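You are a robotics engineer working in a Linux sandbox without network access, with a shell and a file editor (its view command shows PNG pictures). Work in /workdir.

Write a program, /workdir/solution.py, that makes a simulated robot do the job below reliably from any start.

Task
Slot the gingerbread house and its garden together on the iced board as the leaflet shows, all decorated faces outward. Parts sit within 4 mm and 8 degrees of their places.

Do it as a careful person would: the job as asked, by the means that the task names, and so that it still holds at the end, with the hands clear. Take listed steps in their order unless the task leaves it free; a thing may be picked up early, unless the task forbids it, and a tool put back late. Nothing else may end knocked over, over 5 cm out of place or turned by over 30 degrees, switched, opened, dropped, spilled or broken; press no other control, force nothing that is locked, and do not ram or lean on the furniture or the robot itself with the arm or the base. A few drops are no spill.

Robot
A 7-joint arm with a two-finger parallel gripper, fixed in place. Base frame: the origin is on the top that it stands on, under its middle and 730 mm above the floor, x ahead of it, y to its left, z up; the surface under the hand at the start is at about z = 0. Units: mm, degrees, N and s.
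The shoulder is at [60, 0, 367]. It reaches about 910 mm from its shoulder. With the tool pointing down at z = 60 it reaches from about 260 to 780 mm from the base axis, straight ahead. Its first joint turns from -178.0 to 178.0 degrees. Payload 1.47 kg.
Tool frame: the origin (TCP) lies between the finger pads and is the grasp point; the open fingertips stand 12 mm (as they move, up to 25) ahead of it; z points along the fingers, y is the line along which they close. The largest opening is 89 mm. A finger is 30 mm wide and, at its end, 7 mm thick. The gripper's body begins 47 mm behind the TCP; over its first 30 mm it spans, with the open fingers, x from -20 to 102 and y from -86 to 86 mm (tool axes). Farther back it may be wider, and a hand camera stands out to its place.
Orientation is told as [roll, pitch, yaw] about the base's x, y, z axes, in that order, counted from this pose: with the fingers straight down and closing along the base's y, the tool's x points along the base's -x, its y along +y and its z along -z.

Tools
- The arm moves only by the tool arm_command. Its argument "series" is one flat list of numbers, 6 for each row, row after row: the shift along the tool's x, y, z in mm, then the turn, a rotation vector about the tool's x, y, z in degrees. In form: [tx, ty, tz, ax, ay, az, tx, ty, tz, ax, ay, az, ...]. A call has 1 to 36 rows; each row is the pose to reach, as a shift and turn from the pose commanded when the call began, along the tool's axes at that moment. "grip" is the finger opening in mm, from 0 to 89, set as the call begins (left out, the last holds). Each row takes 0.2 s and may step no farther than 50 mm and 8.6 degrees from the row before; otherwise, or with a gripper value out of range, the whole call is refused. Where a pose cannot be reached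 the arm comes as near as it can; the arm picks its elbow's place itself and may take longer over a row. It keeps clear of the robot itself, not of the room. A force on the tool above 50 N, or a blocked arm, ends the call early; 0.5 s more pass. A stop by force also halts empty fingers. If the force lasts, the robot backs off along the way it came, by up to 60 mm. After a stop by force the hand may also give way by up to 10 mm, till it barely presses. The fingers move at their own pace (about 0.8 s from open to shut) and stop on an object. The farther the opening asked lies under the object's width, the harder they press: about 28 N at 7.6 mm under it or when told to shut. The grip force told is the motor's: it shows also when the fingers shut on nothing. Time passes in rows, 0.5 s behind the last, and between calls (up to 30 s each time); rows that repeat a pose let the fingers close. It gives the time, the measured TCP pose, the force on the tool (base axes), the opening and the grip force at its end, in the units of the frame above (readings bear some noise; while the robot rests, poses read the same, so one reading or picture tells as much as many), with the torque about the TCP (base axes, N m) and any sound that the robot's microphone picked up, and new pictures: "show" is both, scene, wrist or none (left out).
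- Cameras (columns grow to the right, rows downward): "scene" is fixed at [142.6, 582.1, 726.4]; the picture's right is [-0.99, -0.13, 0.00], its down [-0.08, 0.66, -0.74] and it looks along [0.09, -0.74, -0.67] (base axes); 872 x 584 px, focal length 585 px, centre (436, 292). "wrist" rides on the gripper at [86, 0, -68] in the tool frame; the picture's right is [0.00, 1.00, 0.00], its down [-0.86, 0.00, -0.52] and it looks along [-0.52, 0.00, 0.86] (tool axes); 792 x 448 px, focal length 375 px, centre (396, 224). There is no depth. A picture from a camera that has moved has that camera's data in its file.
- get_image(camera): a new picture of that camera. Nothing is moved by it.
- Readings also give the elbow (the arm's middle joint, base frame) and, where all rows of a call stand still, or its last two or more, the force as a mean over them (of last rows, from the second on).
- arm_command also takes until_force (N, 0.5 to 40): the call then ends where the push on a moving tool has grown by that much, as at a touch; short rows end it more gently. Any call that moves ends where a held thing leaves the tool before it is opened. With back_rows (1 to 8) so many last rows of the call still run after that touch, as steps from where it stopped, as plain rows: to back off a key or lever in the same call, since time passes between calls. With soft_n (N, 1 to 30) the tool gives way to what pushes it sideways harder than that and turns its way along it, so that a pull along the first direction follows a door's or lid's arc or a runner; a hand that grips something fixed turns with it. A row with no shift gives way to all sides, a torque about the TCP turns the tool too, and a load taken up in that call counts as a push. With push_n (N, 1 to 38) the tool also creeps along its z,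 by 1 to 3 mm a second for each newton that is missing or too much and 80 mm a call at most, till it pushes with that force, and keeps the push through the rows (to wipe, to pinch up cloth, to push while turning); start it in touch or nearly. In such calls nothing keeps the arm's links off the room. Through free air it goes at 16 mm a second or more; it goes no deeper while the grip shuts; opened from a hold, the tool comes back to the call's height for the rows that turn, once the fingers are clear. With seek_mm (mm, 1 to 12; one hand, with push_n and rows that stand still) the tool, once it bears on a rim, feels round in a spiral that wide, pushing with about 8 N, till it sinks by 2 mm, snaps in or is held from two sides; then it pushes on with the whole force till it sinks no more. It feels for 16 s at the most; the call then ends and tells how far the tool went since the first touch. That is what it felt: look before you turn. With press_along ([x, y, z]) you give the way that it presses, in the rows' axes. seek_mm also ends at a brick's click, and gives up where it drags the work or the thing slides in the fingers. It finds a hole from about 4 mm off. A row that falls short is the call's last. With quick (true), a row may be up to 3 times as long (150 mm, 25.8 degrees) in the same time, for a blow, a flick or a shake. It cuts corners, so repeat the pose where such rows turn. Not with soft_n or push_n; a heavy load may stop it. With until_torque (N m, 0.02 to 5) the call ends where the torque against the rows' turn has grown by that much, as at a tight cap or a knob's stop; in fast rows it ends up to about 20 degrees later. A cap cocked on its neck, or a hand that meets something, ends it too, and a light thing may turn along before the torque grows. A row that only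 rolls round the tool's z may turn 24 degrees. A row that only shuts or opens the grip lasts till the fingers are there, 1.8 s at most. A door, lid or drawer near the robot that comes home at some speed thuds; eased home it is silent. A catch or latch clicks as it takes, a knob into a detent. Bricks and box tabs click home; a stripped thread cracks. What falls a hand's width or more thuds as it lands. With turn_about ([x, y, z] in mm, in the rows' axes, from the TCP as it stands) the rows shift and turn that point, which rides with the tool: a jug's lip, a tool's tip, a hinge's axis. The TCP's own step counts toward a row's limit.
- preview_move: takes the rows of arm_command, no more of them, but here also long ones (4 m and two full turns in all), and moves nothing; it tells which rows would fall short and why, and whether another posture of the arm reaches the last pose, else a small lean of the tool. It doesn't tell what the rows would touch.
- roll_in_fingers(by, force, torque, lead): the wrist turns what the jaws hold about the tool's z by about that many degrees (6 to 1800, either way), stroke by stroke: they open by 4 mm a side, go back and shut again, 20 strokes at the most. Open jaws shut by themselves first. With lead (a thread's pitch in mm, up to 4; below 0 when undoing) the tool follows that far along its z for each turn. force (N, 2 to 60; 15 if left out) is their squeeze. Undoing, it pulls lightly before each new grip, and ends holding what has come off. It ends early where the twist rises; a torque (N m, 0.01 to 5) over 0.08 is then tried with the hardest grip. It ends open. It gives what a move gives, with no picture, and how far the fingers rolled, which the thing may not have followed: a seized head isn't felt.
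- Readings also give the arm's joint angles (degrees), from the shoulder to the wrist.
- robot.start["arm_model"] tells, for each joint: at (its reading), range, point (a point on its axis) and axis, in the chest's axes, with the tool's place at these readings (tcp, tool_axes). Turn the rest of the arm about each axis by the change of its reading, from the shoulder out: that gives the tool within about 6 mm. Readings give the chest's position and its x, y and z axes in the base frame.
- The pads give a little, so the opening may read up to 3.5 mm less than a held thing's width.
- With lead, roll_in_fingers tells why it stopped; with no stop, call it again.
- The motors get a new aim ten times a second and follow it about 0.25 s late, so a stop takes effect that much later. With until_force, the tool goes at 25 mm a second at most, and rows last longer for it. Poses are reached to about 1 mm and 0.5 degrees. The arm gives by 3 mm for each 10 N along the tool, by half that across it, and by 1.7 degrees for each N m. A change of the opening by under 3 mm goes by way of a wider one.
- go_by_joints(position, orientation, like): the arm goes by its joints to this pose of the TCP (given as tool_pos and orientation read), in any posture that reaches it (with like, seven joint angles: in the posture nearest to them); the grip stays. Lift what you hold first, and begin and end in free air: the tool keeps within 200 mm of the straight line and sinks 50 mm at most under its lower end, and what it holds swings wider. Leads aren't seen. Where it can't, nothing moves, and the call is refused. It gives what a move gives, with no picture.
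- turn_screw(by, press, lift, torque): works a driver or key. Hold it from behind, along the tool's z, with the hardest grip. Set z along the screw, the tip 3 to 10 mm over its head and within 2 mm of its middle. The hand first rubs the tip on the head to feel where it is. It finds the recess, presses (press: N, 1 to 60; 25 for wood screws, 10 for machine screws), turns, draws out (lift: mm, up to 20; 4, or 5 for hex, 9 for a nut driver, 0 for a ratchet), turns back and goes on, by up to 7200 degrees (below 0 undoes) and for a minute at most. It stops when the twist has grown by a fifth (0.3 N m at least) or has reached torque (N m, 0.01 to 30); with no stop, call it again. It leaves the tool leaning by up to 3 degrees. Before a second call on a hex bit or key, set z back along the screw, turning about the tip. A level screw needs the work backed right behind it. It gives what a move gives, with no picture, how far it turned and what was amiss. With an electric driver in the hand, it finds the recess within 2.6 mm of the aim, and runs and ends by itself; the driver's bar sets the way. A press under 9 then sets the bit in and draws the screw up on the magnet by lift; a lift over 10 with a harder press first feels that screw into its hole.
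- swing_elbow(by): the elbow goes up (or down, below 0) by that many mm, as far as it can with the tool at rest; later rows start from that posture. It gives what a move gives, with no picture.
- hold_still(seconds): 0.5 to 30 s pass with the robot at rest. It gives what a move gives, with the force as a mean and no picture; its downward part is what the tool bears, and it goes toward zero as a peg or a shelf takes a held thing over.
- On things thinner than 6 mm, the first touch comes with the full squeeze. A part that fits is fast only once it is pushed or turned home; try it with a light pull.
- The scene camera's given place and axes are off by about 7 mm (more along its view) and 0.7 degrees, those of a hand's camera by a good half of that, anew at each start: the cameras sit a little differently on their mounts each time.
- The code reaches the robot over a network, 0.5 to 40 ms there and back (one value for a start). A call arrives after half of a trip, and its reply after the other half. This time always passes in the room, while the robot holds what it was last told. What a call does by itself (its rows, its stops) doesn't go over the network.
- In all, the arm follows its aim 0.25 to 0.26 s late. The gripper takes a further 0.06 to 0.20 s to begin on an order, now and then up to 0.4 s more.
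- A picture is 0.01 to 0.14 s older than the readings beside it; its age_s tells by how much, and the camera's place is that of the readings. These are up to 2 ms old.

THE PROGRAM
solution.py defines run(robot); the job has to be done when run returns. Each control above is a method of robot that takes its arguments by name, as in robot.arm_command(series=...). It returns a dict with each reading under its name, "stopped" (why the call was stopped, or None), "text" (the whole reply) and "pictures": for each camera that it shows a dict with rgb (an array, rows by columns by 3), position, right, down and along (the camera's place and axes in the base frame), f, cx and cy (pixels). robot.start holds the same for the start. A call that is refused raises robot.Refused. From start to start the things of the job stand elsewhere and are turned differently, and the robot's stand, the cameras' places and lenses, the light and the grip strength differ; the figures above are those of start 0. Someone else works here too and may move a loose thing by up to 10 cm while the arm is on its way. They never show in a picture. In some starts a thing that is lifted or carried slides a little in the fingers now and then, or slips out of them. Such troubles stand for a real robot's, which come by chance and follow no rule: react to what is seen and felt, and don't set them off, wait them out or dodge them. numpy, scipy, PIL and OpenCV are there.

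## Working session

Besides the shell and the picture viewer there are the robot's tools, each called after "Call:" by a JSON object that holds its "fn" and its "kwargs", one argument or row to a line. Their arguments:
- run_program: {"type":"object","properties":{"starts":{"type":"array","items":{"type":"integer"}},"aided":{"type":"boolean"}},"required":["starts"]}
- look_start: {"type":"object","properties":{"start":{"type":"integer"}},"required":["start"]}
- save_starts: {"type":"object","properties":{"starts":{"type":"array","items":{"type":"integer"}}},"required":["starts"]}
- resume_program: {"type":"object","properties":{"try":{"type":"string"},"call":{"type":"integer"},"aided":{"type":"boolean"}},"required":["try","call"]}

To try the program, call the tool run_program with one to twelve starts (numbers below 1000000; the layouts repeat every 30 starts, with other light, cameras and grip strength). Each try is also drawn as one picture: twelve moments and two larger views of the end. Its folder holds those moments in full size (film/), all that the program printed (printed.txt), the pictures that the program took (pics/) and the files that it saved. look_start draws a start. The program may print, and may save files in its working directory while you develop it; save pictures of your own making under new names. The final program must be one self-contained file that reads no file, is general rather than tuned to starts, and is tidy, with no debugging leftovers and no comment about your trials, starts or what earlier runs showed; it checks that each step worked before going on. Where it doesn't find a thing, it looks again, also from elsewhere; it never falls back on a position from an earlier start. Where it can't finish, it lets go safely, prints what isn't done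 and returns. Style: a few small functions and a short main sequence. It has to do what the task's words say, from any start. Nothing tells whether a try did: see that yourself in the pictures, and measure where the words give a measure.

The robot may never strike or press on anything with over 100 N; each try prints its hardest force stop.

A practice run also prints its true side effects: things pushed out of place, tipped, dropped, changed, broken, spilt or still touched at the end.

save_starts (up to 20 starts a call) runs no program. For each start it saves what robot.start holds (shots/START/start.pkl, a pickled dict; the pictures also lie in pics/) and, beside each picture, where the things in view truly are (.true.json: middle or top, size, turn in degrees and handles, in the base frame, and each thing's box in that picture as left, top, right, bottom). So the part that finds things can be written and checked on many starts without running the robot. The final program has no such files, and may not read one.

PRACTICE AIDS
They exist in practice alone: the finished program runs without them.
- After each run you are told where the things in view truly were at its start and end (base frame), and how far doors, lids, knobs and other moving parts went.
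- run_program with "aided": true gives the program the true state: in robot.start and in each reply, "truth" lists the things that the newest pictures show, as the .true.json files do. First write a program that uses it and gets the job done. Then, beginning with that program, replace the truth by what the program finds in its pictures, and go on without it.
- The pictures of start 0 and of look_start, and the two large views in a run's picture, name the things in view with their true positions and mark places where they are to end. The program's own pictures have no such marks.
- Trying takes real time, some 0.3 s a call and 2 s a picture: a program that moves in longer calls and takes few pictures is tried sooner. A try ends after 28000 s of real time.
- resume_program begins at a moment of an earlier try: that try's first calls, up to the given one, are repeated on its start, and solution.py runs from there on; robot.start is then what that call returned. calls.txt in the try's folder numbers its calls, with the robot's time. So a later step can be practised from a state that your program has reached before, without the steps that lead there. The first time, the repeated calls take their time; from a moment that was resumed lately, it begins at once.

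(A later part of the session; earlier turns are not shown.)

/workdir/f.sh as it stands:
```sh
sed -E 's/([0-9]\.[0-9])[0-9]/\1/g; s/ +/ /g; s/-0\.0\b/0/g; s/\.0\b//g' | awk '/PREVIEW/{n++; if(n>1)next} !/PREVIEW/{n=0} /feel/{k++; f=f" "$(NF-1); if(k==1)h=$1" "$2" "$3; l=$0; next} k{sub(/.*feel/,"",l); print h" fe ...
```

Call:
{"fn": "run_program", "kwargs": {
  "starts": [115,116,69,89,61,65,70,78,64,68,197,76],
  "aided": true
}}

```text
start 115: the program ran to its end; ended at 1812 s after 1443 calls; force stops 0; side effects: none; picture: runs/038_start115/film.png
truly, at the start (base frame, mm): iced board middle [261.0, -4.0, 10.0], turned -85.0 degrees; ridge biscuit middle [213.0, -325.0, 36.0], turned -79.0 degrees; door gable middle [318.0, 304.0, 63.0], turned -88.0 degrees; window gable middle [357.0, 306.0, 63.0], turned -88.0 degrees; chimney biscuit middle [88.0, -436.0, 36.0], turned -79.0 degrees; gingerbread man middle [103.0, -260.0, 44.0], turned -79.0 degrees; snowman biscuit middle [119.0, -344.0, 45.0], turned -79.0 degrees; wall biscuit middle [162.0, 299.0, 43.0], turned -88.0 degrees; roof biscuit middle [240.0, 302.0, 56.0], turned -88.0 degrees; forked tree biscuit middle [135.0, -427.0, 47.0], turned -79.0 degrees; pointed tree biscuit middle [150.0, -251.0, 51.0], turned -79.0 degrees; fence biscuit middle [56.0, -269.0, 30.0], turned -79.0 degrees; wall biscuit middle [201.0, 300.0, 43.0], turned -88.0 degrees; roof biscuit middle [279.0, 303.0, 56.0], turned -88.0 degrees; forked tree biscuit middle [182.0, -418.0, 47.0], turned -79.0 degrees; pointed tree biscuit middle [166.0, -335.0, 51.0], turned -79.0 degrees
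truly, at the end (base frame, mm): iced board middle [286.0, -3.0, 10.0], turned -90.0 degrees; ridge biscuit middle [317.0, -2.0, 137.0], turned 0.0 degrees; door gable middle [271.0, -3.0, 76.0], turned -90.0 degrees; window gable middle [361.0, -3.0, 76.0], turned 90.0 degrees; chimney biscuit middle [316.0, -2.0, 165.0], turned -90.0 degrees; gingerbread man middle [205.0, 39.0, 46.0], turned -90.0 degrees; snowman biscuit middle [204.0, -45.0, 47.0], turned -90.0 degrees; wall biscuit middle [316.0, 42.0, 44.0], turned 180.0 degrees; roof biscuit middle [317.0, 42.0, 100.0], turned 180.0 degrees; forked tree biscuit middle [316.0, -125.0, 48.0], turned -90.0 degrees; pointed tree biscuit middle [317.0, 118.0, 64.0], turned 0.0 degrees; fence biscuit middle [205.0, 112.0, 31.0], turned 90.0 degrees; wall biscuit middle [316.0, -48.0, 44.0], turned 0.0 degrees; roof biscuit middle [317.0, -47.0, 100.0], turned 0.0 degrees; forked tree biscuit middle [317.0, 119.0, 48.0], turned 90.0 degrees; pointed tree biscuit middle [316.0, -125.0, 64.0], turned 0.0 degrees
Trying again: the arm did not get down to the small rack
cpu 52 clock 1812.1 last: 1812.1 c1440 #116   find again board 0.93 [0.18 0.28 0.03]

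start 116: the program ran to its end; ended at 1399 s after 1023 calls; force stops 0; side effects: none; picture: runs/038_start116/film.png
truly, at the start (base frame, mm): iced board middle [291.0, -261.0, 10.0], turned -86.0 degrees; ridge biscuit middle [285.0, -595.0, 36.0], turned -74.0 degrees; door gable middle [387.0, 64.0, 63.0], turned -86.0 degrees; window gable middle [425.0, 67.0, 63.0], turned -86.0 degrees; chimney biscuit middle [170.0, -716.0, 36.0], turned -74.0 degrees; gingerbread man middle [170.0, -540.0, 44.0], turned -74.0 degrees; snowman biscuit middle [193.0, -621.0, 45.0], turned -74.0 degrees; wall biscuit middle [231.0, 53.0, 43.0], turned -86.0 degrees; roof biscuit middle [309.0, 59.0, 56.0], turned -86.0 degrees; forked tree biscuit middle [216.0, -703.0, 47.0], turned -74.0 degrees; pointed tree biscuit middle [216.0, -527.0, 51.0], turned -74.0 degrees; fence biscuit middle [123.0, -553.0, 30.0], turned -74.0 degrees; wall biscuit middle [270.0, 56.0, 43.0], turned -86.0 degrees; roof biscuit middle [348.0, 61.0, 56.0], turned -86.0 degrees; forked tree biscuit middle [262.0, -690.0, 47.0], turned -74.0 degrees; pointed tree biscuit middle [239.0, -608.0, 51.0], turned -74.0 degrees
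truly, at the end (base frame, mm): iced board middle [291.0, -261.0, 10.0], turned -86.0 degrees; ridge biscuit middle [321.0, -261.0, 137.0], turned 3.0 degrees; door gable middle [276.0, -263.0, 76.0], turned -87.0 degrees; window gable middle [366.0, -258.0, 76.0], turned 93.0 degrees; chimney biscuit middle [321.0, -260.0, 165.0], turned -86.0 degrees; gingerbread man middle [207.0, -225.0, 46.0], turned -86.0 degrees; snowman biscuit middle [212.0, -309.0, 47.0], turned -86.0 degrees; wall biscuit middle [319.0, -215.0, 44.0], turned -177.0 degrees; roof biscuit middle [319.0, -216.0, 100.0], turned -177.0 degrees; forked tree biscuit middle [329.0, -382.0, 48.0], turned -87.0 degrees; pointed tree biscuit middle [314.0, -138.0, 64.0], turned 4.0 degrees; fence biscuit middle [202.0, -151.0, 31.0], turned 94.0 degrees; wall biscuit middle [324.0, -305.0, 44.0], turned 3.0 degrees; roof biscuit middle [323.0, -305.0, 100.0], turned 3.0 degrees; forked tree biscuit middle [314.0, -138.0, 48.0], turned -86.0 degrees; pointed tree biscuit middle [329.0, -382.0, 64.0], turned 3.0 degrees
cpu 40 clock 1399.0 last: 1399.0 c1021 #100   find again board 0.82 [-0.16 -0.44 -0.10]

start 69: the program ran to its end; ended at 1309 s after 965 calls; force stops 0; side effects: none; picture: runs/038_start69/film.png
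truly, at the start (base frame, mm): iced board middle [445.0, -168.0, 10.0], turned 137.0 degrees; ridge biscuit middle [244.0, 142.0, 36.0], turned 116.0 degrees; door gable middle [652.0, -374.0, 63.0], turned 127.0 degrees; window gable middle [621.0, -397.0, 63.0], turned 127.0 degrees; chimney biscuit middle [337.0, 281.0, 36.0], turned 116.0 degrees; gingerbread man middle [368.0, 107.0, 44.0], turned 116.0 degrees; snowman biscuit middle [331.0, 184.0, 45.0], turned 116.0 degrees; wall biscuit middle [777.0, -280.0, 43.0], turned 127.0 degrees; roof biscuit middle [714.0, -327.0, 56.0], turned 127.0 degrees; forked tree biscuit middle [294.0, 260.0, 47.0], turned 116.0 degrees; pointed tree biscuit middle [324.0, 86.0, 51.0], turned 116.0 degrees; fence biscuit middle [411.0, 128.0, 30.0], turned 116.0 degrees; wall biscuit middle [746.0, -304.0, 43.0], turned 127.0 degrees; roof biscuit middle [683.0, -350.0, 56.0], turned 127.0 degrees; forked tree biscuit middle [251.0, 239.0, 47.0], turned 116.0 degrees; pointed tree biscuit middle [287.0, 163.0, 51.0], turned 116.0 degrees
truly, at the end (base frame, mm): iced board middle [445.0, -168.0, 10.0], turned 137.0 degrees; ridge biscuit middle [424.0, -189.0, 137.0], turned -133.0 degrees; door gable middle [454.0, -156.0, 76.0], turned 137.0 degrees; window gable middle [393.0, -223.0, 76.0], turned -43.0 degrees; chimney biscuit middle [424.0, -190.0, 165.0], turned 137.0 degrees; gingerbread man middle [531.0, -136.0, 46.0], turned 137.0 degrees; snowman biscuit middle [470.0, -79.0, 47.0], turned 137.0 degrees; wall biscuit middle [457.0, -220.0, 44.0], turned 47.0 degrees; roof biscuit middle [456.0, -220.0, 100.0], turned 48.0 degrees; forked tree biscuit middle [335.0, -107.0, 48.0], turned 137.0 degrees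; pointed tree biscuit middle [513.0, -272.0, 64.0], turned -132.0 degrees; fence biscuit middle [585.0, -185.0, 31.0], turned 137.0 degrees; wall biscuit middle [391.0, -159.0, 44.0], turned -133.0 degrees; roof biscuit middle [391.0, -160.0, 100.0], turned -132.0 degrees; forked tree biscuit middle [514.0, -272.0, 48.0], turned 138.0 degrees; pointed tree biscuit middle [334.0, -107.0, 64.0], turned -133.0 degrees
cpu 40 clock 1309.3 last: 1309.3 c964 #99   find again board 0.85 [0.92 0.65 -0.49]

start 89: the program ran to its end; ended at 1587 s after 1249 calls; force stops 0; side effects: none; picture: runs/038_start89/film.png
truly, at the start (base frame, mm): iced board middle [311.0, 239.0, 10.0], turned -87.0 degrees; ridge biscuit middle [348.0, -108.0, 36.0], turned -65.0 degrees; door gable middle [262.0, 544.0, 63.0], turned -82.0 degrees; window gable middle [301.0, 549.0, 63.0], turned -82.0 degrees; chimney biscuit middle [252.0, -245.0, 36.0], turned -65.0 degrees; gingerbread man middle [225.0, -71.0, 44.0], turned -65.0 degrees; snowman biscuit middle [261.0, -148.0, 45.0], turned -65.0 degrees; wall biscuit middle [108.0, 522.0, 43.0], turned -82.0 degrees; roof biscuit middle [185.0, 533.0, 56.0], turned -82.0 degrees; forked tree biscuit middle [296.0, -225.0, 47.0], turned -65.0 degrees; pointed tree biscuit middle [269.0, -50.0, 51.0], turned -65.0 degrees; fence biscuit middle [181.0, -91.0, 30.0], turned -65.0 degrees; wall biscuit middle [146.0, 527.0, 43.0], turned -82.0 degrees; roof biscuit middle [224.0, 538.0, 56.0], turned -82.0 degrees; forked tree biscuit middle [340.0, -205.0, 47.0], turned -65.0 degrees; pointed tree biscuit middle [304.0, -128.0, 51.0], turned -65.0 degrees
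truly, at the end (base frame, mm): iced board middle [311.0, 239.0, 10.0], turned -87.0 degrees; ridge biscuit middle [341.0, 240.0, 137.0], turned 4.0 degrees; door gable middle [296.0, 237.0, 76.0], turned -86.0 degrees; window gable middle [386.0, 244.0, 76.0], turned 94.0 degrees; chimney biscuit middle [341.0, 241.0, 165.0], turned -86.0 degrees; gingerbread man middle [227.0, 276.0, 46.0], turned -86.0 degrees; snowman biscuit middle [232.0, 193.0, 47.0], turned -87.0 degrees; roof biscuit middle [338.0, 285.0, 100.0], turned -176.0 degrees; forked tree biscuit middle [348.0, 119.0, 48.0], turned -87.0 degrees; pointed tree biscuit middle [334.0, 362.0, 64.0], turned 4.0 degrees; fence biscuit middle [223.0, 349.0, 31.0], turned -87.0 degrees; wall biscuit middle [344.0, 196.0, 44.0], turned 4.0 degrees; roof biscuit middle [344.0, 196.0, 100.0], turned 4.0 degrees; forked tree biscuit middle [334.0, 362.0, 48.0], turned -86.0 degrees; pointed tree biscuit middle [349.0, 119.0, 64.0], turned 4.0 degrees; fence biscuit middle [236.0, 120.0, 31.0], turned -87.0 degrees
cpu 46 clock 1586.8 last: 1586.8 c1248 #105   find again board 0.91 [0.86 -0.17 -0.16]

start 61: the program ran to its end; ended at 3261 s after 1842 calls; force stops 0; side effects: ginger roof2 is still touched; picture: runs/038_start61/film.png
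truly, at the start (base frame, mm): iced board middle [278.0, 28.0, 10.0], turned -88.0 degrees; ridge biscuit middle [276.0, -286.0, 36.0], turned -87.0 degrees; door gable middle [291.0, 312.0, 63.0], turned -92.0 degrees; window gable middle [330.0, 310.0, 63.0], turned -92.0 degrees; chimney biscuit middle [137.0, -380.0, 36.0], turned -87.0 degrees; gingerbread man middle [175.0, -207.0, 44.0], turned -87.0 degrees; snowman biscuit middle [180.0, -292.0, 45.0], turned -87.0 degrees; wall biscuit middle [135.0, 317.0, 43.0], turned -92.0 degrees; roof biscuit middle [213.0, 314.0, 56.0], turned -92.0 degrees; forked tree biscuit middle [185.0, -377.0, 47.0], turned -87.0 degrees; pointed tree biscuit middle [223.0, -204.0, 51.0], turned -87.0 degrees; fence biscuit middle [127.0, -210.0, 30.0], turned -87.0 degrees; wall biscuit middle [174.0, 316.0, 43.0], turned -92.0 degrees; roof biscuit middle [252.0, 313.0, 56.0], turned -92.0 degrees; forked tree biscuit middle [233.0, -374.0, 47.0], turned -87.0 degrees; pointed tree biscuit middle [228.0, -289.0, 51.0], turned -87.0 degrees
truly, at the end (base frame, mm): iced board middle [278.0, 28.0, 10.0], turned -88.0 degrees; ridge biscuit middle [308.0, 29.0, 137.0], turned 2.0 degrees; door gable middle [263.0, 27.0, 76.0], turned -88.0 degrees; window gable middle [353.0, 30.0, 76.0], turned 92.0 degrees; chimney biscuit middle [137.0, -380.0, 36.0], turned -87.0 degrees; gingerbread man middle [175.0, -207.0, 44.0], turned -87.0 degrees; snowman biscuit middle [180.0, -292.0, 45.0], turned -87.0 degrees; wall biscuit middle [306.0, 74.0, 44.0], turned -178.0 degrees; roof biscuit middle [213.0, 315.0, 56.0], turned -92.0 degrees; forked tree biscuit middle [185.0, -377.0, 47.0], turned -87.0 degrees; pointed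 tree biscuit middle [223.0, -204.0, 51.0], turned -87.0 degrees; fence biscuit middle [127.0, -210.0, 30.0], turned -87.0 degrees; wall biscuit middle [310.0, -16.0, 44.0], turned 2.0 degrees; roof biscuit middle [245.0, 130.0, 286.0], turned 88.0 degrees; fence biscuit middle [132.0, -295.0, 30.0], turned -87.0 degrees; large biscuit holder middle [232.0, 314.0, 9.0], turned -92.0 degrees
Trying again: the right roof does not go in
Not finished: the right roof does not go in.
Not done: the right roof
Not done: the left roof
Not done: the chimney
Not done: the left forked tree
Not done: the right forked tree
Not done: the left pointed tree
Not done: the right pointed tree
Not done: the left fence
Not done: the right fence
Not done: the gingerbread man
Not done: the snowman
cpu 114 clock 3261.4 last: 3206.0 c1832 #69   feel [3.59 0.59] 241 386

start 65: the program ran to its end; ended at 2917 s after 1608 calls; force stops 0; side effects: ginger roof2 is still touched; picture: runs/038_start65/film.png
truly, at the start (base frame, mm): iced board middle [264.0, 34.0, 10.0], turned -99.0 degrees; ridge biscuit middle [295.0, -304.0, 36.0], turned -73.0 degrees; door gable middle [339.0, 362.0, 63.0], turned -79.0 degrees; window gable middle [377.0, 369.0, 63.0], turned -79.0 degrees; chimney biscuit middle [183.0, -428.0, 36.0], turned -73.0 degrees; gingerbread man middle [178.0, -252.0, 44.0], turned -73.0 degrees; snowman biscuit middle [204.0, -333.0, 45.0], turned -73.0 degrees; wall biscuit middle [185.0, 332.0, 43.0], turned -79.0 degrees; roof biscuit middle [262.0, 347.0, 56.0], turned -79.0 degrees; forked tree biscuit middle [229.0, -414.0, 47.0], turned -73.0 degrees; pointed tree biscuit middle [224.0, -237.0, 51.0], turned -73.0 degrees; fence biscuit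 middle [132.0, -266.0, 30.0], turned -73.0 degrees; wall biscuit middle [224.0, 340.0, 43.0], turned -79.0 degrees; roof biscuit middle [300.0, 354.0, 56.0], turned -79.0 degrees; forked tree biscuit middle [275.0, -400.0, 47.0], turned -73.0 degrees; pointed tree biscuit middle [249.0, -319.0, 51.0], turned -73.0 degrees
truly, at the end (base frame, mm): iced board middle [264.0, 34.0, 10.0], turned -99.0 degrees; ridge biscuit middle [293.0, 29.0, 137.0], turned -9.0 degrees; door gable middle [248.0, 36.0, 76.0], turned -99.0 degrees; window gable middle [338.0, 22.0, 76.0], turned 81.0 degrees; chimney biscuit middle [183.0, -428.0, 36.0], turned -73.0 degrees; gingerbread man middle [178.0, -252.0, 44.0], turned -73.0 degrees; snowman biscuit middle [204.0, -333.0, 45.0], turned -73.0 degrees; wall biscuit middle [300.0, 74.0, 44.0], turned 171.0 degrees; roof biscuit middle [262.0, 347.0, 56.0], turned -79.0 degrees; forked tree biscuit middle [229.0, -414.0, 47.0], turned -73.0 degrees; pointed tree biscuit middle [224.0, -237.0, 51.0], turned -73.0 degrees; fence biscuit middle [132.0, -266.0, 30.0], turned -73.0 degrees; wall biscuit middle [286.0, -15.0, 44.0], turned -9.0 degrees; roof biscuit middle [334.0, 174.0, 273.0], turned 101.0 degrees; forked tree biscuit middle [275.0, -400.0, 47.0], turned -73.0 degrees; pointed tree biscuit middle [249.0, -319.0, 51.0], turned -73.0 degrees
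Trying again: test
Trying again: test
Trying again: test
Not finished: the right roof does not go in.
Not done: the right roof
Not done: the left roof
Not done: the chimney
Not done: the left forked tree
Not done: the right forked tree
Not done: the left pointed tree
Not done: the right pointed tree
Not done: the left fence
Not done: the right fence
Not done: the gingerbread man
Not done: the snowman
cpu 87 clock 2917.4 last: 2867.3 c1599 #66   feel [1.61 1.99] 217 363

start 70: the program ran to its end; ended at 2449 s after 1745 calls; force stops 0; side effects: none; picture: runs/038_start70/film.png
truly, at the start (base frame, mm): iced board middle [260.0, -67.0, 10.0], turned -87.0 degrees; ridge biscuit middle [290.0, -390.0, 36.0], turned -63.0 degrees; door gable middle [313.0, 245.0, 63.0], turned -89.0 degrees; window gable middle [352.0, 246.0, 63.0], turned -89.0 degrees; chimney biscuit middle [202.0, -531.0, 36.0], turned -63.0 degrees; gingerbread man middle [166.0, -358.0, 44.0], turned -63.0 degrees; snowman biscuit middle [205.0, -434.0, 45.0], turned -63.0 degrees; wall biscuit middle [157.0, 242.0, 43.0], turned -89.0 degrees; roof biscuit middle [235.0, 243.0, 56.0], turned -89.0 degrees; forked tree biscuit middle [244.0, -509.0, 47.0], turned -63.0 degrees; pointed tree biscuit middle [209.0, -336.0, 51.0], turned -63.0 degrees; fence biscuit middle [123.0, -380.0, 30.0], turned -63.0 degrees; wall biscuit middle [196.0, 242.0, 43.0], turned -89.0 degrees; roof biscuit middle [274.0, 244.0, 56.0], turned -89.0 degrees; forked tree biscuit middle [287.0, -487.0, 47.0], turned -63.0 degrees; pointed tree biscuit middle [248.0, -412.0, 51.0], turned -63.0 degrees
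truly, at the end (base frame, mm): iced board middle [280.0, -66.0, 10.0], turned -93.0 degrees; ridge biscuit middle [310.0, -68.0, 137.0], turned -2.0 degrees; door gable middle [265.0, -66.0, 76.0], turned -93.0 degrees; window gable middle [354.0, -70.0, 76.0], turned 87.0 degrees; chimney biscuit middle [310.0, -68.0, 165.0], turned -93.0 degrees; gingerbread man middle [200.0, -20.0, 46.0], turned -93.0 degrees; snowman biscuit middle [195.0, -104.0, 47.0], turned -93.0 degrees; roof biscuit middle [312.0, -23.0, 100.0], turned 177.0 degrees; forked tree biscuit middle [303.0, -189.0, 48.0], turned -93.0 degrees; pointed tree biscuit middle [316.0, 54.0, 64.0], turned -3.0 degrees; fence biscuit middle [205.0, 53.0, 31.0], turned -93.0 degrees; roof biscuit middle [308.0, -112.0, 100.0], turned -3.0 degrees; forked tree biscuit middle [316.0, 54.0, 48.0], turned 87.0 degrees; pointed tree biscuit middle [304.0, -189.0, 64.0], turned -3.0 degrees; fence biscuit middle [191.0, -177.0, 31.0], turned 87.0 degrees; gingerbread house leaflet middle [590.0, -188.0, 133.0], turned -109.0 degrees
Trying again: the left pointed tree does not go in
cpu 58 clock 2449.4 last: 2449.4 c1742 #116   find again board 0.93 [0.37 0.25 0.05]

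start 78: the program ran to its end; ended at 1579 s after 1397 calls; force stops 0; side effects: none; picture: runs/038_start78/film.png
truly, at the start (base frame, mm): iced board middle [260.0, -50.0, 10.0], turned -94.0 degrees; ridge biscuit middle [355.0, -387.0, 36.0], turned -69.0 degrees; door gable middle [376.0, 246.0, 63.0], turned -85.0 degrees; window gable middle [415.0, 250.0, 63.0], turned -85.0 degrees; chimney biscuit middle [251.0, -518.0, 36.0], turned -69.0 degrees; gingerbread man middle [236.0, -342.0, 44.0], turned -69.0 degrees; snowman biscuit middle [266.0, -421.0, 45.0], turned -69.0 degrees; wall biscuit middle [220.0, 233.0, 43.0], turned -85.0 degrees; roof biscuit middle [298.0, 239.0, 56.0], turned -85.0 degrees; forked tree biscuit middle [296.0, -500.0, 47.0], turned -69.0 degrees; pointed tree biscuit middle [280.0, -325.0, 51.0], turned -69.0 degrees; fence biscuit middle [191.0, -359.0, 30.0], turned -69.0 degrees; wall biscuit middle [259.0, 236.0, 43.0], turned -85.0 degrees; roof biscuit middle [337.0, 243.0, 56.0], turned -85.0 degrees; forked tree biscuit middle [341.0, -483.0, 47.0], turned -69.0 degrees; pointed tree biscuit middle [311.0, -404.0, 51.0], turned -69.0 degrees
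truly, at the end (base frame, mm): iced board middle [260.0, -50.0, 10.0], turned -94.0 degrees; ridge biscuit middle [355.0, -387.0, 36.0], turned -69.0 degrees; door gable middle [376.0, 246.0, 63.0], turned -85.0 degrees; window gable middle [415.0, 250.0, 63.0], turned -85.0 degrees; chimney biscuit middle [251.0, -518.0, 36.0], turned -69.0 degrees; gingerbread man middle [236.0, -342.0, 44.0], turned -69.0 degrees; snowman biscuit middle [266.0, -421.0, 45.0], turned -69.0 degrees; wall biscuit middle [293.0, -7.0, 44.0], turned 176.0 degrees; roof biscuit middle [298.0, 239.0, 56.0], turned -85.0 degrees; forked tree biscuit middle [296.0, -500.0, 47.0], turned -69.0 degrees; pointed tree biscuit middle [280.0, -325.0, 51.0], turned -69.0 degrees; fence biscuit middle [191.0, -359.0, 30.0], turned -69.0 degrees; wall biscuit middle [259.0, 234.0, 43.0], turned -85.0 degrees; roof biscuit middle [337.0, 243.0, 56.0], turned -85.0 degrees; forked tree biscuit middle [341.0, -483.0, 47.0], turned -69.0 degrees; pointed tree biscuit middle [311.0, -404.0, 51.0], turned -69.0 degrees
Trying again: the right wall does not go in
Not finished: the right wall does not go in.
Not done: the right wall
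Not done: the window gable
Not done: the door gable
Not done: the ridge
Not done: the right roof
Not done: the left roof
Not done: the chimney
Not done: the left forked tree
Not done: the right forked tree
Not done: the left pointed tree
Not done: the right pointed tree
Not done: the left fence
Not done: the right fence
Not done: the gingerbread man
Not done: the snowman
cpu 36 clock 1578.9 last: 1578.9 c1396 #34   placed true[2.0 -1.4 0.5] yaw 0 tilt 0 True

start 64: the program ran to its end; ended at 4875 s after 3189 calls; force stops 0; side effects: ginger roof1 is still touched; picture: runs/038_start64/film.png
truly, at the start (base frame, mm): iced board middle [248.0, 240.0, 10.0], turned -88.0 degrees; ridge biscuit middle [386.0, -117.0, 36.0], turned -104.0 degrees; door gable middle [328.0, 560.0, 63.0], turned -90.0 degrees; window gable middle [367.0, 560.0, 63.0], turned -90.0 degrees; chimney biscuit middle [225.0, -163.0, 36.0], turned -104.0 degrees; gingerbread man middle [314.0, -11.0, 44.0], turned -104.0 degrees; snowman biscuit middle [293.0, -93.0, 45.0], turned -104.0 degrees; wall biscuit middle [172.0, 560.0, 43.0], turned -90.0 degrees; roof biscuit middle [250.0, 560.0, 56.0], turned -90.0 degrees; forked tree biscuit middle [272.0, -175.0, 47.0], turned -104.0 degrees; pointed tree biscuit middle [361.0, -22.0, 51.0], turned -104.0 degrees; fence biscuit middle [268.0, 1.0, 30.0], turned -104.0 degrees; wall biscuit middle [211.0, 560.0, 43.0], turned -90.0 degrees; roof biscuit middle [289.0, 560.0, 56.0], turned -90.0 degrees; forked tree biscuit middle [318.0, -187.0, 47.0], turned -104.0 degrees; pointed tree biscuit middle [340.0, -105.0, 51.0], turned -104.0 degrees
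truly, at the end (base frame, mm): iced board middle [248.0, 239.0, 10.0], turned -88.0 degrees; ridge biscuit middle [279.0, 240.0, 137.0], turned 1.0 degrees; door gable middle [234.0, 240.0, 76.0], turned -89.0 degrees; window gable middle [323.0, 241.0, 76.0], turned 91.0 degrees; chimney biscuit middle [225.0, -163.0, 36.0], turned -104.0 degrees; gingerbread man middle [314.0, -11.0, 44.0], turned -104.0 degrees; snowman biscuit middle [293.0, -93.0, 45.0], turned -104.0 degrees; wall biscuit middle [277.0, 285.0, 44.0], turned -179.0 degrees; roof biscuit middle [290.0, 367.0, 309.0], turned -90.0 degrees; forked tree biscuit middle [272.0, -175.0, 47.0], turned -104.0 degrees; pointed tree biscuit middle [361.0, -22.0, 51.0], turned -104.0 degrees; fence biscuit middle [268.0, 1.0, 30.0], turned -104.0 degrees; wall biscuit middle [279.0, 195.0, 44.0], turned 1.0 degrees; roof biscuit middle [279.0, 196.0, 100.0], turned 0.0 degrees; forked tree biscuit middle [318.0, -187.0, 47.0], turned -104.0 degrees; pointed tree biscuit middle [340.0, -105.0, 51.0], turned -104.0 degrees
Trying again: the left roof does not go in
Not finished: the left roof does not go in.
Not done: the left roof
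Not done: the chimney
Not done: the left forked tree
Not done: the right forked tree
Not done: the left pointed tree
Not done: the right pointed tree
Not done: the left fence
Not done: the right fence
Not done: the gingerbread man
Not done: the snowman
cpu 145 clock 4874.5 last: 4810.3 c3177 #79   feel [1.61 1.99] 282 374

start 68: the program ran to its end; ended at 3411 s after 1913 calls; force stops 0; side effects: ginger roof2 is still touched; picture: runs/038_start68/film.png
truly, at the start (base frame, mm): iced board middle [252.0, 331.0, 10.0], turned -83.0 degrees; ridge biscuit middle [373.0, 4.0, 36.0], turned -76.0 degrees; door gable middle [305.0, 662.0, 63.0], turned -93.0 degrees; window gable middle [344.0, 660.0, 63.0], turned -93.0 degrees; chimney biscuit middle [253.0, -113.0, 36.0], turned -76.0 degrees; gingerbread man middle [260.0, 64.0, 44.0], turned -76.0 degrees; snowman biscuit middle [280.0, -19.0, 45.0], turned -76.0 degrees; wall biscuit middle [149.0, 669.0, 43.0], turned -93.0 degrees; roof biscuit middle [227.0, 665.0, 56.0], turned -93.0 degrees; forked tree biscuit middle [300.0, -101.0, 47.0], turned -76.0 degrees; pointed tree biscuit middle [307.0, 75.0, 51.0], turned -76.0 degrees; fence biscuit middle [213.0, 53.0, 30.0], turned -76.0 degrees; wall biscuit middle [188.0, 667.0, 43.0], turned -93.0 degrees; roof biscuit middle [266.0, 663.0, 56.0], turned -93.0 degrees; forked tree biscuit middle [346.0, -90.0, 47.0], turned -76.0 degrees; pointed tree biscuit middle [327.0, -7.0, 51.0], turned -76.0 degrees
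truly, at the end (base frame, mm): iced board middle [252.0, 331.0, 10.0], turned -83.0 degrees; ridge biscuit middle [282.0, 335.0, 137.0], turned 7.0 degrees; door gable middle [237.0, 330.0, 76.0], turned -83.0 degrees; window gable middle [327.0, 340.0, 76.0], turned 97.0 degrees; chimney biscuit middle [253.0, -113.0, 36.0], turned -76.0 degrees; gingerbread man middle [260.0, 64.0, 44.0], turned -76.0 degrees; snowman biscuit middle [280.0, -19.0, 45.0], turned -76.0 degrees; wall biscuit middle [276.0, 380.0, 44.0], turned -173.0 degrees; roof biscuit middle [226.0, 666.0, 56.0], turned -93.0 degrees; forked tree biscuit middle [300.0, -101.0, 47.0], turned -76.0 degrees; pointed tree biscuit middle [307.0, 75.0, 51.0], turned -76.0 degrees; fence biscuit middle [213.0, 53.0, 30.0], turned -76.0 degrees; wall biscuit middle [288.0, 290.0, 44.0], turned 7.0 degrees; roof biscuit middle [258.0, 473.0, 306.0], turned 87.0 degrees; forked tree biscuit middle [346.0, -90.0, 47.0], turned -76.0 degrees; pointed tree biscuit middle [327.0, -7.0, 51.0], turned -76.0 degrees
Trying again: test
Not finished: the right roof does not go in.
Not done: the right roof
Not done: the left roof
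Not done: the chimney
Not done: the left forked tree
Not done: the right forked tree
Not done: the left pointed tree
Not done: the right pointed tree
Not done: the left fence
Not done: the right fence
Not done: the gingerbread man
Not done: the snowman
cpu 105 clock 3411.4 last: 3353.3 c1903 #54   feel [1.61 1.99] 255 362

start 197: the program ran to its end; ended at 3651 s after 2079 calls; force stops 0; side effects: ginger roof1 is still touched; ginger roof1 does not stay where it was left; picture: runs/038_start197/film.png
truly, at the start (base frame, mm): iced board middle [405.0, 73.0, 10.0], turned -139.0 degrees; ridge biscuit middle [287.0, -291.0, 36.0], turned -119.0 degrees; door gable middle [689.0, 231.0, 63.0], turned -135.0 degrees; window gable middle [717.0, 204.0, 63.0], turned -135.0 degrees; chimney biscuit middle [120.0, -295.0, 36.0], turned -119.0 degrees; gingerbread man middle [245.0, -170.0, 44.0], turned -119.0 degrees; snowman biscuit middle [203.0, -244.0, 45.0], turned -119.0 degrees; wall biscuit middle [579.0, 342.0, 43.0], turned -135.0 degrees; roof biscuit middle [634.0, 287.0, 56.0], turned -135.0 degrees; forked tree biscuit middle [162.0, -318.0, 47.0], turned -119.0 degrees; pointed tree biscuit middle [287.0, -193.0, 51.0], turned -119.0 degrees; fence biscuit middle [203.0, -146.0, 30.0], turned -119.0 degrees; wall biscuit middle [607.0, 314.0, 43.0], turned -135.0 degrees; roof biscuit middle [662.0, 259.0, 56.0], turned -135.0 degrees; forked tree biscuit middle [204.0, -342.0, 47.0], turned -119.0 degrees; pointed tree biscuit middle [245.0, -268.0, 51.0], turned -119.0 degrees
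truly, at the end (base frame, mm): iced board middle [405.0, 73.0, 10.0], turned -139.0 degrees; ridge biscuit middle [425.0, 51.0, 137.0], turned -49.0 degrees; door gable middle [396.0, 85.0, 76.0], turned -139.0 degrees; window gable middle [454.0, 17.0, 76.0], turned 41.0 degrees; chimney biscuit middle [120.0, -295.0, 36.0], turned -119.0 degrees; gingerbread man middle [245.0, -170.0, 44.0], turned -119.0 degrees; snowman biscuit middle [203.0, -244.0, 45.0], turned -119.0 degrees; wall biscuit middle [459.0, 80.0, 44.0], turned 131.0 degrees; roof biscuit middle [498.0, 154.0, 288.0], turned 45.0 degrees; forked tree biscuit middle [162.0, -318.0, 47.0], turned -119.0 degrees; pointed tree biscuit middle [287.0, -193.0, 51.0], turned -119.0 degrees; fence biscuit middle [203.0, -146.0, 30.0], turned -119.0 degrees; wall biscuit middle [390.0, 21.0, 44.0], turned -49.0 degrees; roof biscuit middle [391.0, 22.0, 100.0], turned -49.0 degrees; forked tree biscuit middle [204.0, -342.0, 47.0], turned -119.0 degrees; pointed tree biscuit middle [245.0, -268.0, 51.0], turned -119.0 degrees
Trying again: the left roof does not go in
Not finished: the left roof does not go in.
Not done: the left roof
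Not done: the chimney
Not done: the left forked tree
Not done: the right forked tree
Not done: the left pointed tree
Not done: the right pointed tree
Not done: the left fence
Not done: the right fence
Not done: the gingerbread man
Not done: the snowman
cpu 110 clock 3651.3 last: 3592.8 c2069 #74   feel [1.61 1.99] 256 368

start 76: the program ran to its end; ended at 1577 s after 1180 calls; force stops 0; side effects: none; picture: runs/038_start76/film.png
truly, at the start (base frame, mm): iced board middle [292.0, 47.0, 10.0], turned -88.0 degrees; ridge biscuit middle [230.0, -322.0, 36.0], turned -104.0 degrees; door gable middle [249.0, 325.0, 63.0], turned -95.0 degrees; window gable middle [288.0, 322.0, 63.0], turned -95.0 degrees; chimney biscuit middle [70.0, -371.0, 36.0], turned -104.0 degrees; gingerbread man middle [157.0, -217.0, 44.0], turned -104.0 degrees; snowman biscuit middle [137.0, -299.0, 45.0], turned -104.0 degrees; roof biscuit middle [172.0, 332.0, 56.0], turned -95.0 degrees; forked tree biscuit middle [117.0, -382.0, 47.0], turned -104.0 degrees; pointed tree biscuit middle [204.0, -228.0, 51.0], turned -104.0 degrees; fence biscuit middle [110.0, -205.0, 30.0], turned -104.0 degrees; wall biscuit middle [133.0, 335.0, 43.0], turned -95.0 degrees; roof biscuit middle [211.0, 328.0, 56.0], turned -95.0 degrees; forked tree biscuit middle [163.0, -393.0, 47.0], turned -104.0 degrees; pointed tree biscuit middle [183.0, -311.0, 51.0], turned -104.0 degrees; fence biscuit middle [90.0, -288.0, 30.0], turned -104.0 degrees
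truly, at the end (base frame, mm): iced board middle [292.0, 47.0, 10.0], turned -88.0 degrees; ridge biscuit middle [322.0, 48.0, 137.0], turned 1.0 degrees; door gable middle [277.0, 48.0, 76.0], turned -89.0 degrees; window gable middle [367.0, 50.0, 76.0], turned 91.0 degrees; chimney biscuit middle [322.0, 49.0, 165.0], turned -89.0 degrees; gingerbread man middle [209.0, 87.0, 46.0], turned -88.0 degrees; snowman biscuit middle [212.0, 3.0, 47.0], turned -88.0 degrees; wall biscuit middle [321.0, 93.0, 44.0], turned -179.0 degrees; roof biscuit middle [321.0, 93.0, 100.0], turned -179.0 degrees; forked tree biscuit middle [326.0, -74.0, 48.0], turned -88.0 degrees; pointed tree biscuit middle [320.0, 171.0, 64.0], turned 1.0 degrees; fence biscuit middle [207.0, 160.0, 31.0], turned 92.0 degrees; roof biscuit middle [323.0, 4.0, 100.0], turned 1.0 degrees; forked tree biscuit middle [320.0, 170.0, 48.0], turned -88.0 degrees; pointed tree biscuit middle [326.0, -75.0, 64.0], turned 2.0 degrees; fence biscuit middle [213.0, -70.0, 31.0], turned -88.0 degrees
cpu 41 clock 1577.4 last: 1577.4 c1177 #100   find again board 0.85 [0.26 0.37 0.18]
```

```bash
cd /workdir; grep -A400 "left roof plan" runs/038_start197/log.txt | grep -v -E "pinch|grasp|there" | sh f.sh 150 | head -64
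```

```text
 631.6 c458 #41 left roof plan 0 lean [33 0]
 635.5 c461 #42 high large rack True 0.9
 637.6 c463 #43 sight large rack 0.9 [0 -0.4 -0.1]
 717.3 c540 #44 shift true[-0.4 0.5 0] yaw -1 tilt 0
 746.6 c548 #45 high board True 0.9
 753.9 c550 #46 sight board 0.9 [0.6 -1.6 0]
 753.9 c550 #46 held true[0 1.1 -11.3] yaw 8 tilt 62 4.4
 753.9 c551 #46 droop true[-0.8 1.1 -0.7] yaw 0 tilt 62 -9.1
 753.9 c552 #46 SHORT arm_command [116.2 -93.8 -114.7 169 -175.6 110.3 175.6] row 9 (row 9: joint 5, 7 at its end (1 is at the shoulder); short by 6 m
 757.2 c555 #46 SHORT arm_command [119.9 -95.6 -116.9 167.9 -175.3 116.4 175.2] w 20 (row 20: joint 5, 7 at its end (1 is at the shoulder); short by 4
 764 c556 #47 hook true[-0.5 1.9 -0.6] yaw -1 tilt 55 False 4 3.5
 764 c557 #47 SHORT arm_command [120.2 -96.1 -116.6 167.7 -175 117.1 175.2] row 1 (row 1: joint 5, 7 at its end (1 is at the shoulder); short by 3 mm 
 772 c560 #48 high board True 0.9
 777.5 c562 #49 sight board 0.8 [0 -0.7 0]
 777.5 c562 #49 held true[-0.3 0.9 -1] yaw -0 tilt 60 4
 777.5 c563 #49 droop true[-0.3 0.9 -1] yaw -0 tilt 60 -9.1
 777.5 c564 #49 SHORT arm_command [122.1 -96.3 -112.9 167.7 -174.4 118.9 175.8] row 8 (row 8: joint 5, 7 at its end (1 is at the shoulder); short by 7
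 780.5 c567 #49 SHORT arm_command [122 -96.1 -115.6 167.5 -174.6 118.9 175.8] w 19 (row 19: joint 5, 7 at its end (1 is at the shoulder); short by 4 m
 787.1 c568 #50 hook true[-0.5 0.9 -1.2] yaw 0 tilt 56 False 3.8 3.5
 792 c571 #51 sight board 0.8 [-0.2 0.1 0]
 792 c571 #51 held true[0.1 1.2 -1] yaw 0 tilt 61 3.7
 792 c572 #51 droop true[0.1 1.2 -0.5] yaw -0 tilt 61 -9.5
 792 c573 #51 SHORT arm_command [122 -96.8 -113 167.2 -174.8 118.8 175.5] row 8 (row 8: joint 5, 7 at its end (1 is at the shoulder); short by 7 mm an
 795 c576 #51 SHORT arm_command [121.6 -96.3 -116.4 167.5 -175.6 119 175.7] w 21 (row 21: joint 5, 7 at its end (1 is at the shoulder); short by 4 mm 
 802 c577 #52 hook true[-0.7 1.2 -1] yaw -1 tilt 56 False 3.9 3.6
 802 c578 #52 SHORT arm_command [121.5 -96.4 -116.1 167.4 -175.5 118.9 175.5] row 1 (row 1: joint 5, 7 at its end (1 is at the shoulder); short by 3 m
 809.9 c581 #53 high board True 0.9
 815.4 c583 #54 sight board 0.8 [0.1 0.1 0]
 815.4 c583 #54 held true[-0.2 0.9 -1.2] yaw 0 tilt 60 3.7
 815.4 c584 #54 droop true[-0.2 0.9 -0.6] yaw -0 tilt 60 -10
 815.4 c585 #54 SHORT arm_command [122.9 -97.4 -113.4 167 -175.4 120.1 175.6] row 8 (row 8: joint 5, 7 at its end (1 is at the shoulder); short by 7 m
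 818.5 c588 #54 SHORT arm_command [122.1 -97 -116.5 167.1 -175.4 119.9 175.1] w 23 (row 23: joint 5, 7 at its end (1 is at the shoulder); short by 4 m
 825.8 c589 #55 hook true[-0.2 1.3 -1.2] yaw -1 tilt 55 False 4.2 4.1
 825.8 c590 #55 SHORT arm_command [122.4 -97.2 -116.3 167 -175.3 120.2 175] row 1 (row 1: joint 5, 7 at its end (1 is at the shoulder); short by 2 mm 
 833.8 c593 #56 high board True 0.9
 839.3 c595 #57 sight board 0.8 [0.1 0 0]
 839.3 c595 #57 held true[-0.4 1 -0.6] yaw 0 tilt 61 4
 839.3 c596 #57 droop true[-0.4 1 0.5] yaw -1 tilt 61 -10.9
 839.3 c597 #57 SHORT arm_command [125 -97.3 -112.6 166.8 -174.9 122.3 176.3] row 7 (row 7: joint 5, 7 at its end (1 is at the shoulder); short by 6 m
 842.2 c600 #57 SHORT arm_command [125 -97.5 -115.8 166.5 -174.6 123.1 176.3] w 26 (row 26: joint 5, 7 at its end (1 is at the shoulder); short by 4 m
 850.2 c601 #58 hook true[-0.5 1.3 -0.1] yaw -1 tilt 56 False 4.3 3.9
 850.2 c602 #58 SHORT arm_command [125.6 -98 -114.6 166.3 -174.4 123.8 176] row 4 (row 4: joint 5, 7 at its end (1 is at the shoulder); short by 4 mm 
 858.8 c605 #59 high board True 0.9
 864.4 c607 #60 sight board 0.8 [-0.1 0 0]
 864.4 c607 #60 held true[-0.4 1.7 0] yaw -0 tilt 60 3.7
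 864.4 c608 #60 droop true[-0.4 1.7 -0.2] yaw 0 tilt 60 -10.7
 864.4 c609 #60 SHORT arm_command [123.6 -97.2 -113.1 166.6 -174.9 121.2 175.6] row 8 (row 8: joint 5, 7 at its end (1 is at the shoulder); short by 7
 867.4 c612 #60 SHORT arm_command [123.4 -97 -115.9 166.6 -175.4 121.4 175.6] w 19 (row 19: joint 5, 7 at its end (1 is at the shoulder); short by 4 m
 874 c613 #61 hook true[0.4 1.5 -0.6] yaw -1 tilt 56 False 4.2 4.2
 892.4 c619 #62 high large rack False 0
 895.7 c621 #63 held true[22.8 0.1 -51.9] yaw 2 tilt 106 3.7
937.8 c628 #63 feel x55: 176 177 177 177 177 179 179 180 180 181 182 182 183 182 183 185 185 184 185 186 184 186 185 187 186 187 187 187 186 187 188 1
1194.1 c800 #64 held true[23.4 0.3 -44.1] yaw -1 tilt 101 4.1
1240.2 c808 #64 feel x25: 193 193 193 193 194 193 194 195 193 194 194 195 195 195 195 195 195 195 196 195 196 195 196 196 195 last [1.6 1.9] 195 368
1380.2 c890 #65 held true[25.4 0.4 -43.4] yaw 2 tilt 102 3.8
1426.8 c898 #65 feel x25: 197 196 197 196 197 196 198 197 198 197 198 197 198 199 198 198 199 199 199 199 199 200 199 199 200 last [1.6 1.9] 200 368
1566.9 c980 #66 held true[27.2 -0.3 -41.9] yaw -2 tilt 102 3.6
1614.4 c988 #66 feel x25: 200 200 199 202 200 201 201 200 202 202 200 202 201 203 202 203 202 203 201 202 203 203 203 203 204 last [1.6 1.9] 204 368
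1758.5 c1070 #67 held true[29.8 0.3 -41.7] yaw 2 tilt 103 4.1
1807 c1078 #67 feel x25: 204 202 204 204 205 205 205 205 205 206 206 205 207 204 205 206 207 207 208 207 207 209 208 209 208 last [1.6 1.9] 208 368
1945.6 c1160 #68 held true[33.6 0.3 -40.3] yaw 2 tilt 104 3.6
1994.8 c1168 #68 feel x25: 209 207 210 207 210 208 210 211 212 212 211 210 212 211 212 210 211 213 210 212 214 211 213 212 211 last [1.6 1.9] 211 368
2134.4 c1250 #69 held true[37.9 0.2 -40.6] yaw 1 tilt 108 3.4
2184.3 c1258 #69 feel x25: 212 210 212 212 211 211 212 209 211 211 211 212 211 212 211 213 211 212 210 210 211 213 209 212 210 last [1.6 1.9] 210 368
```

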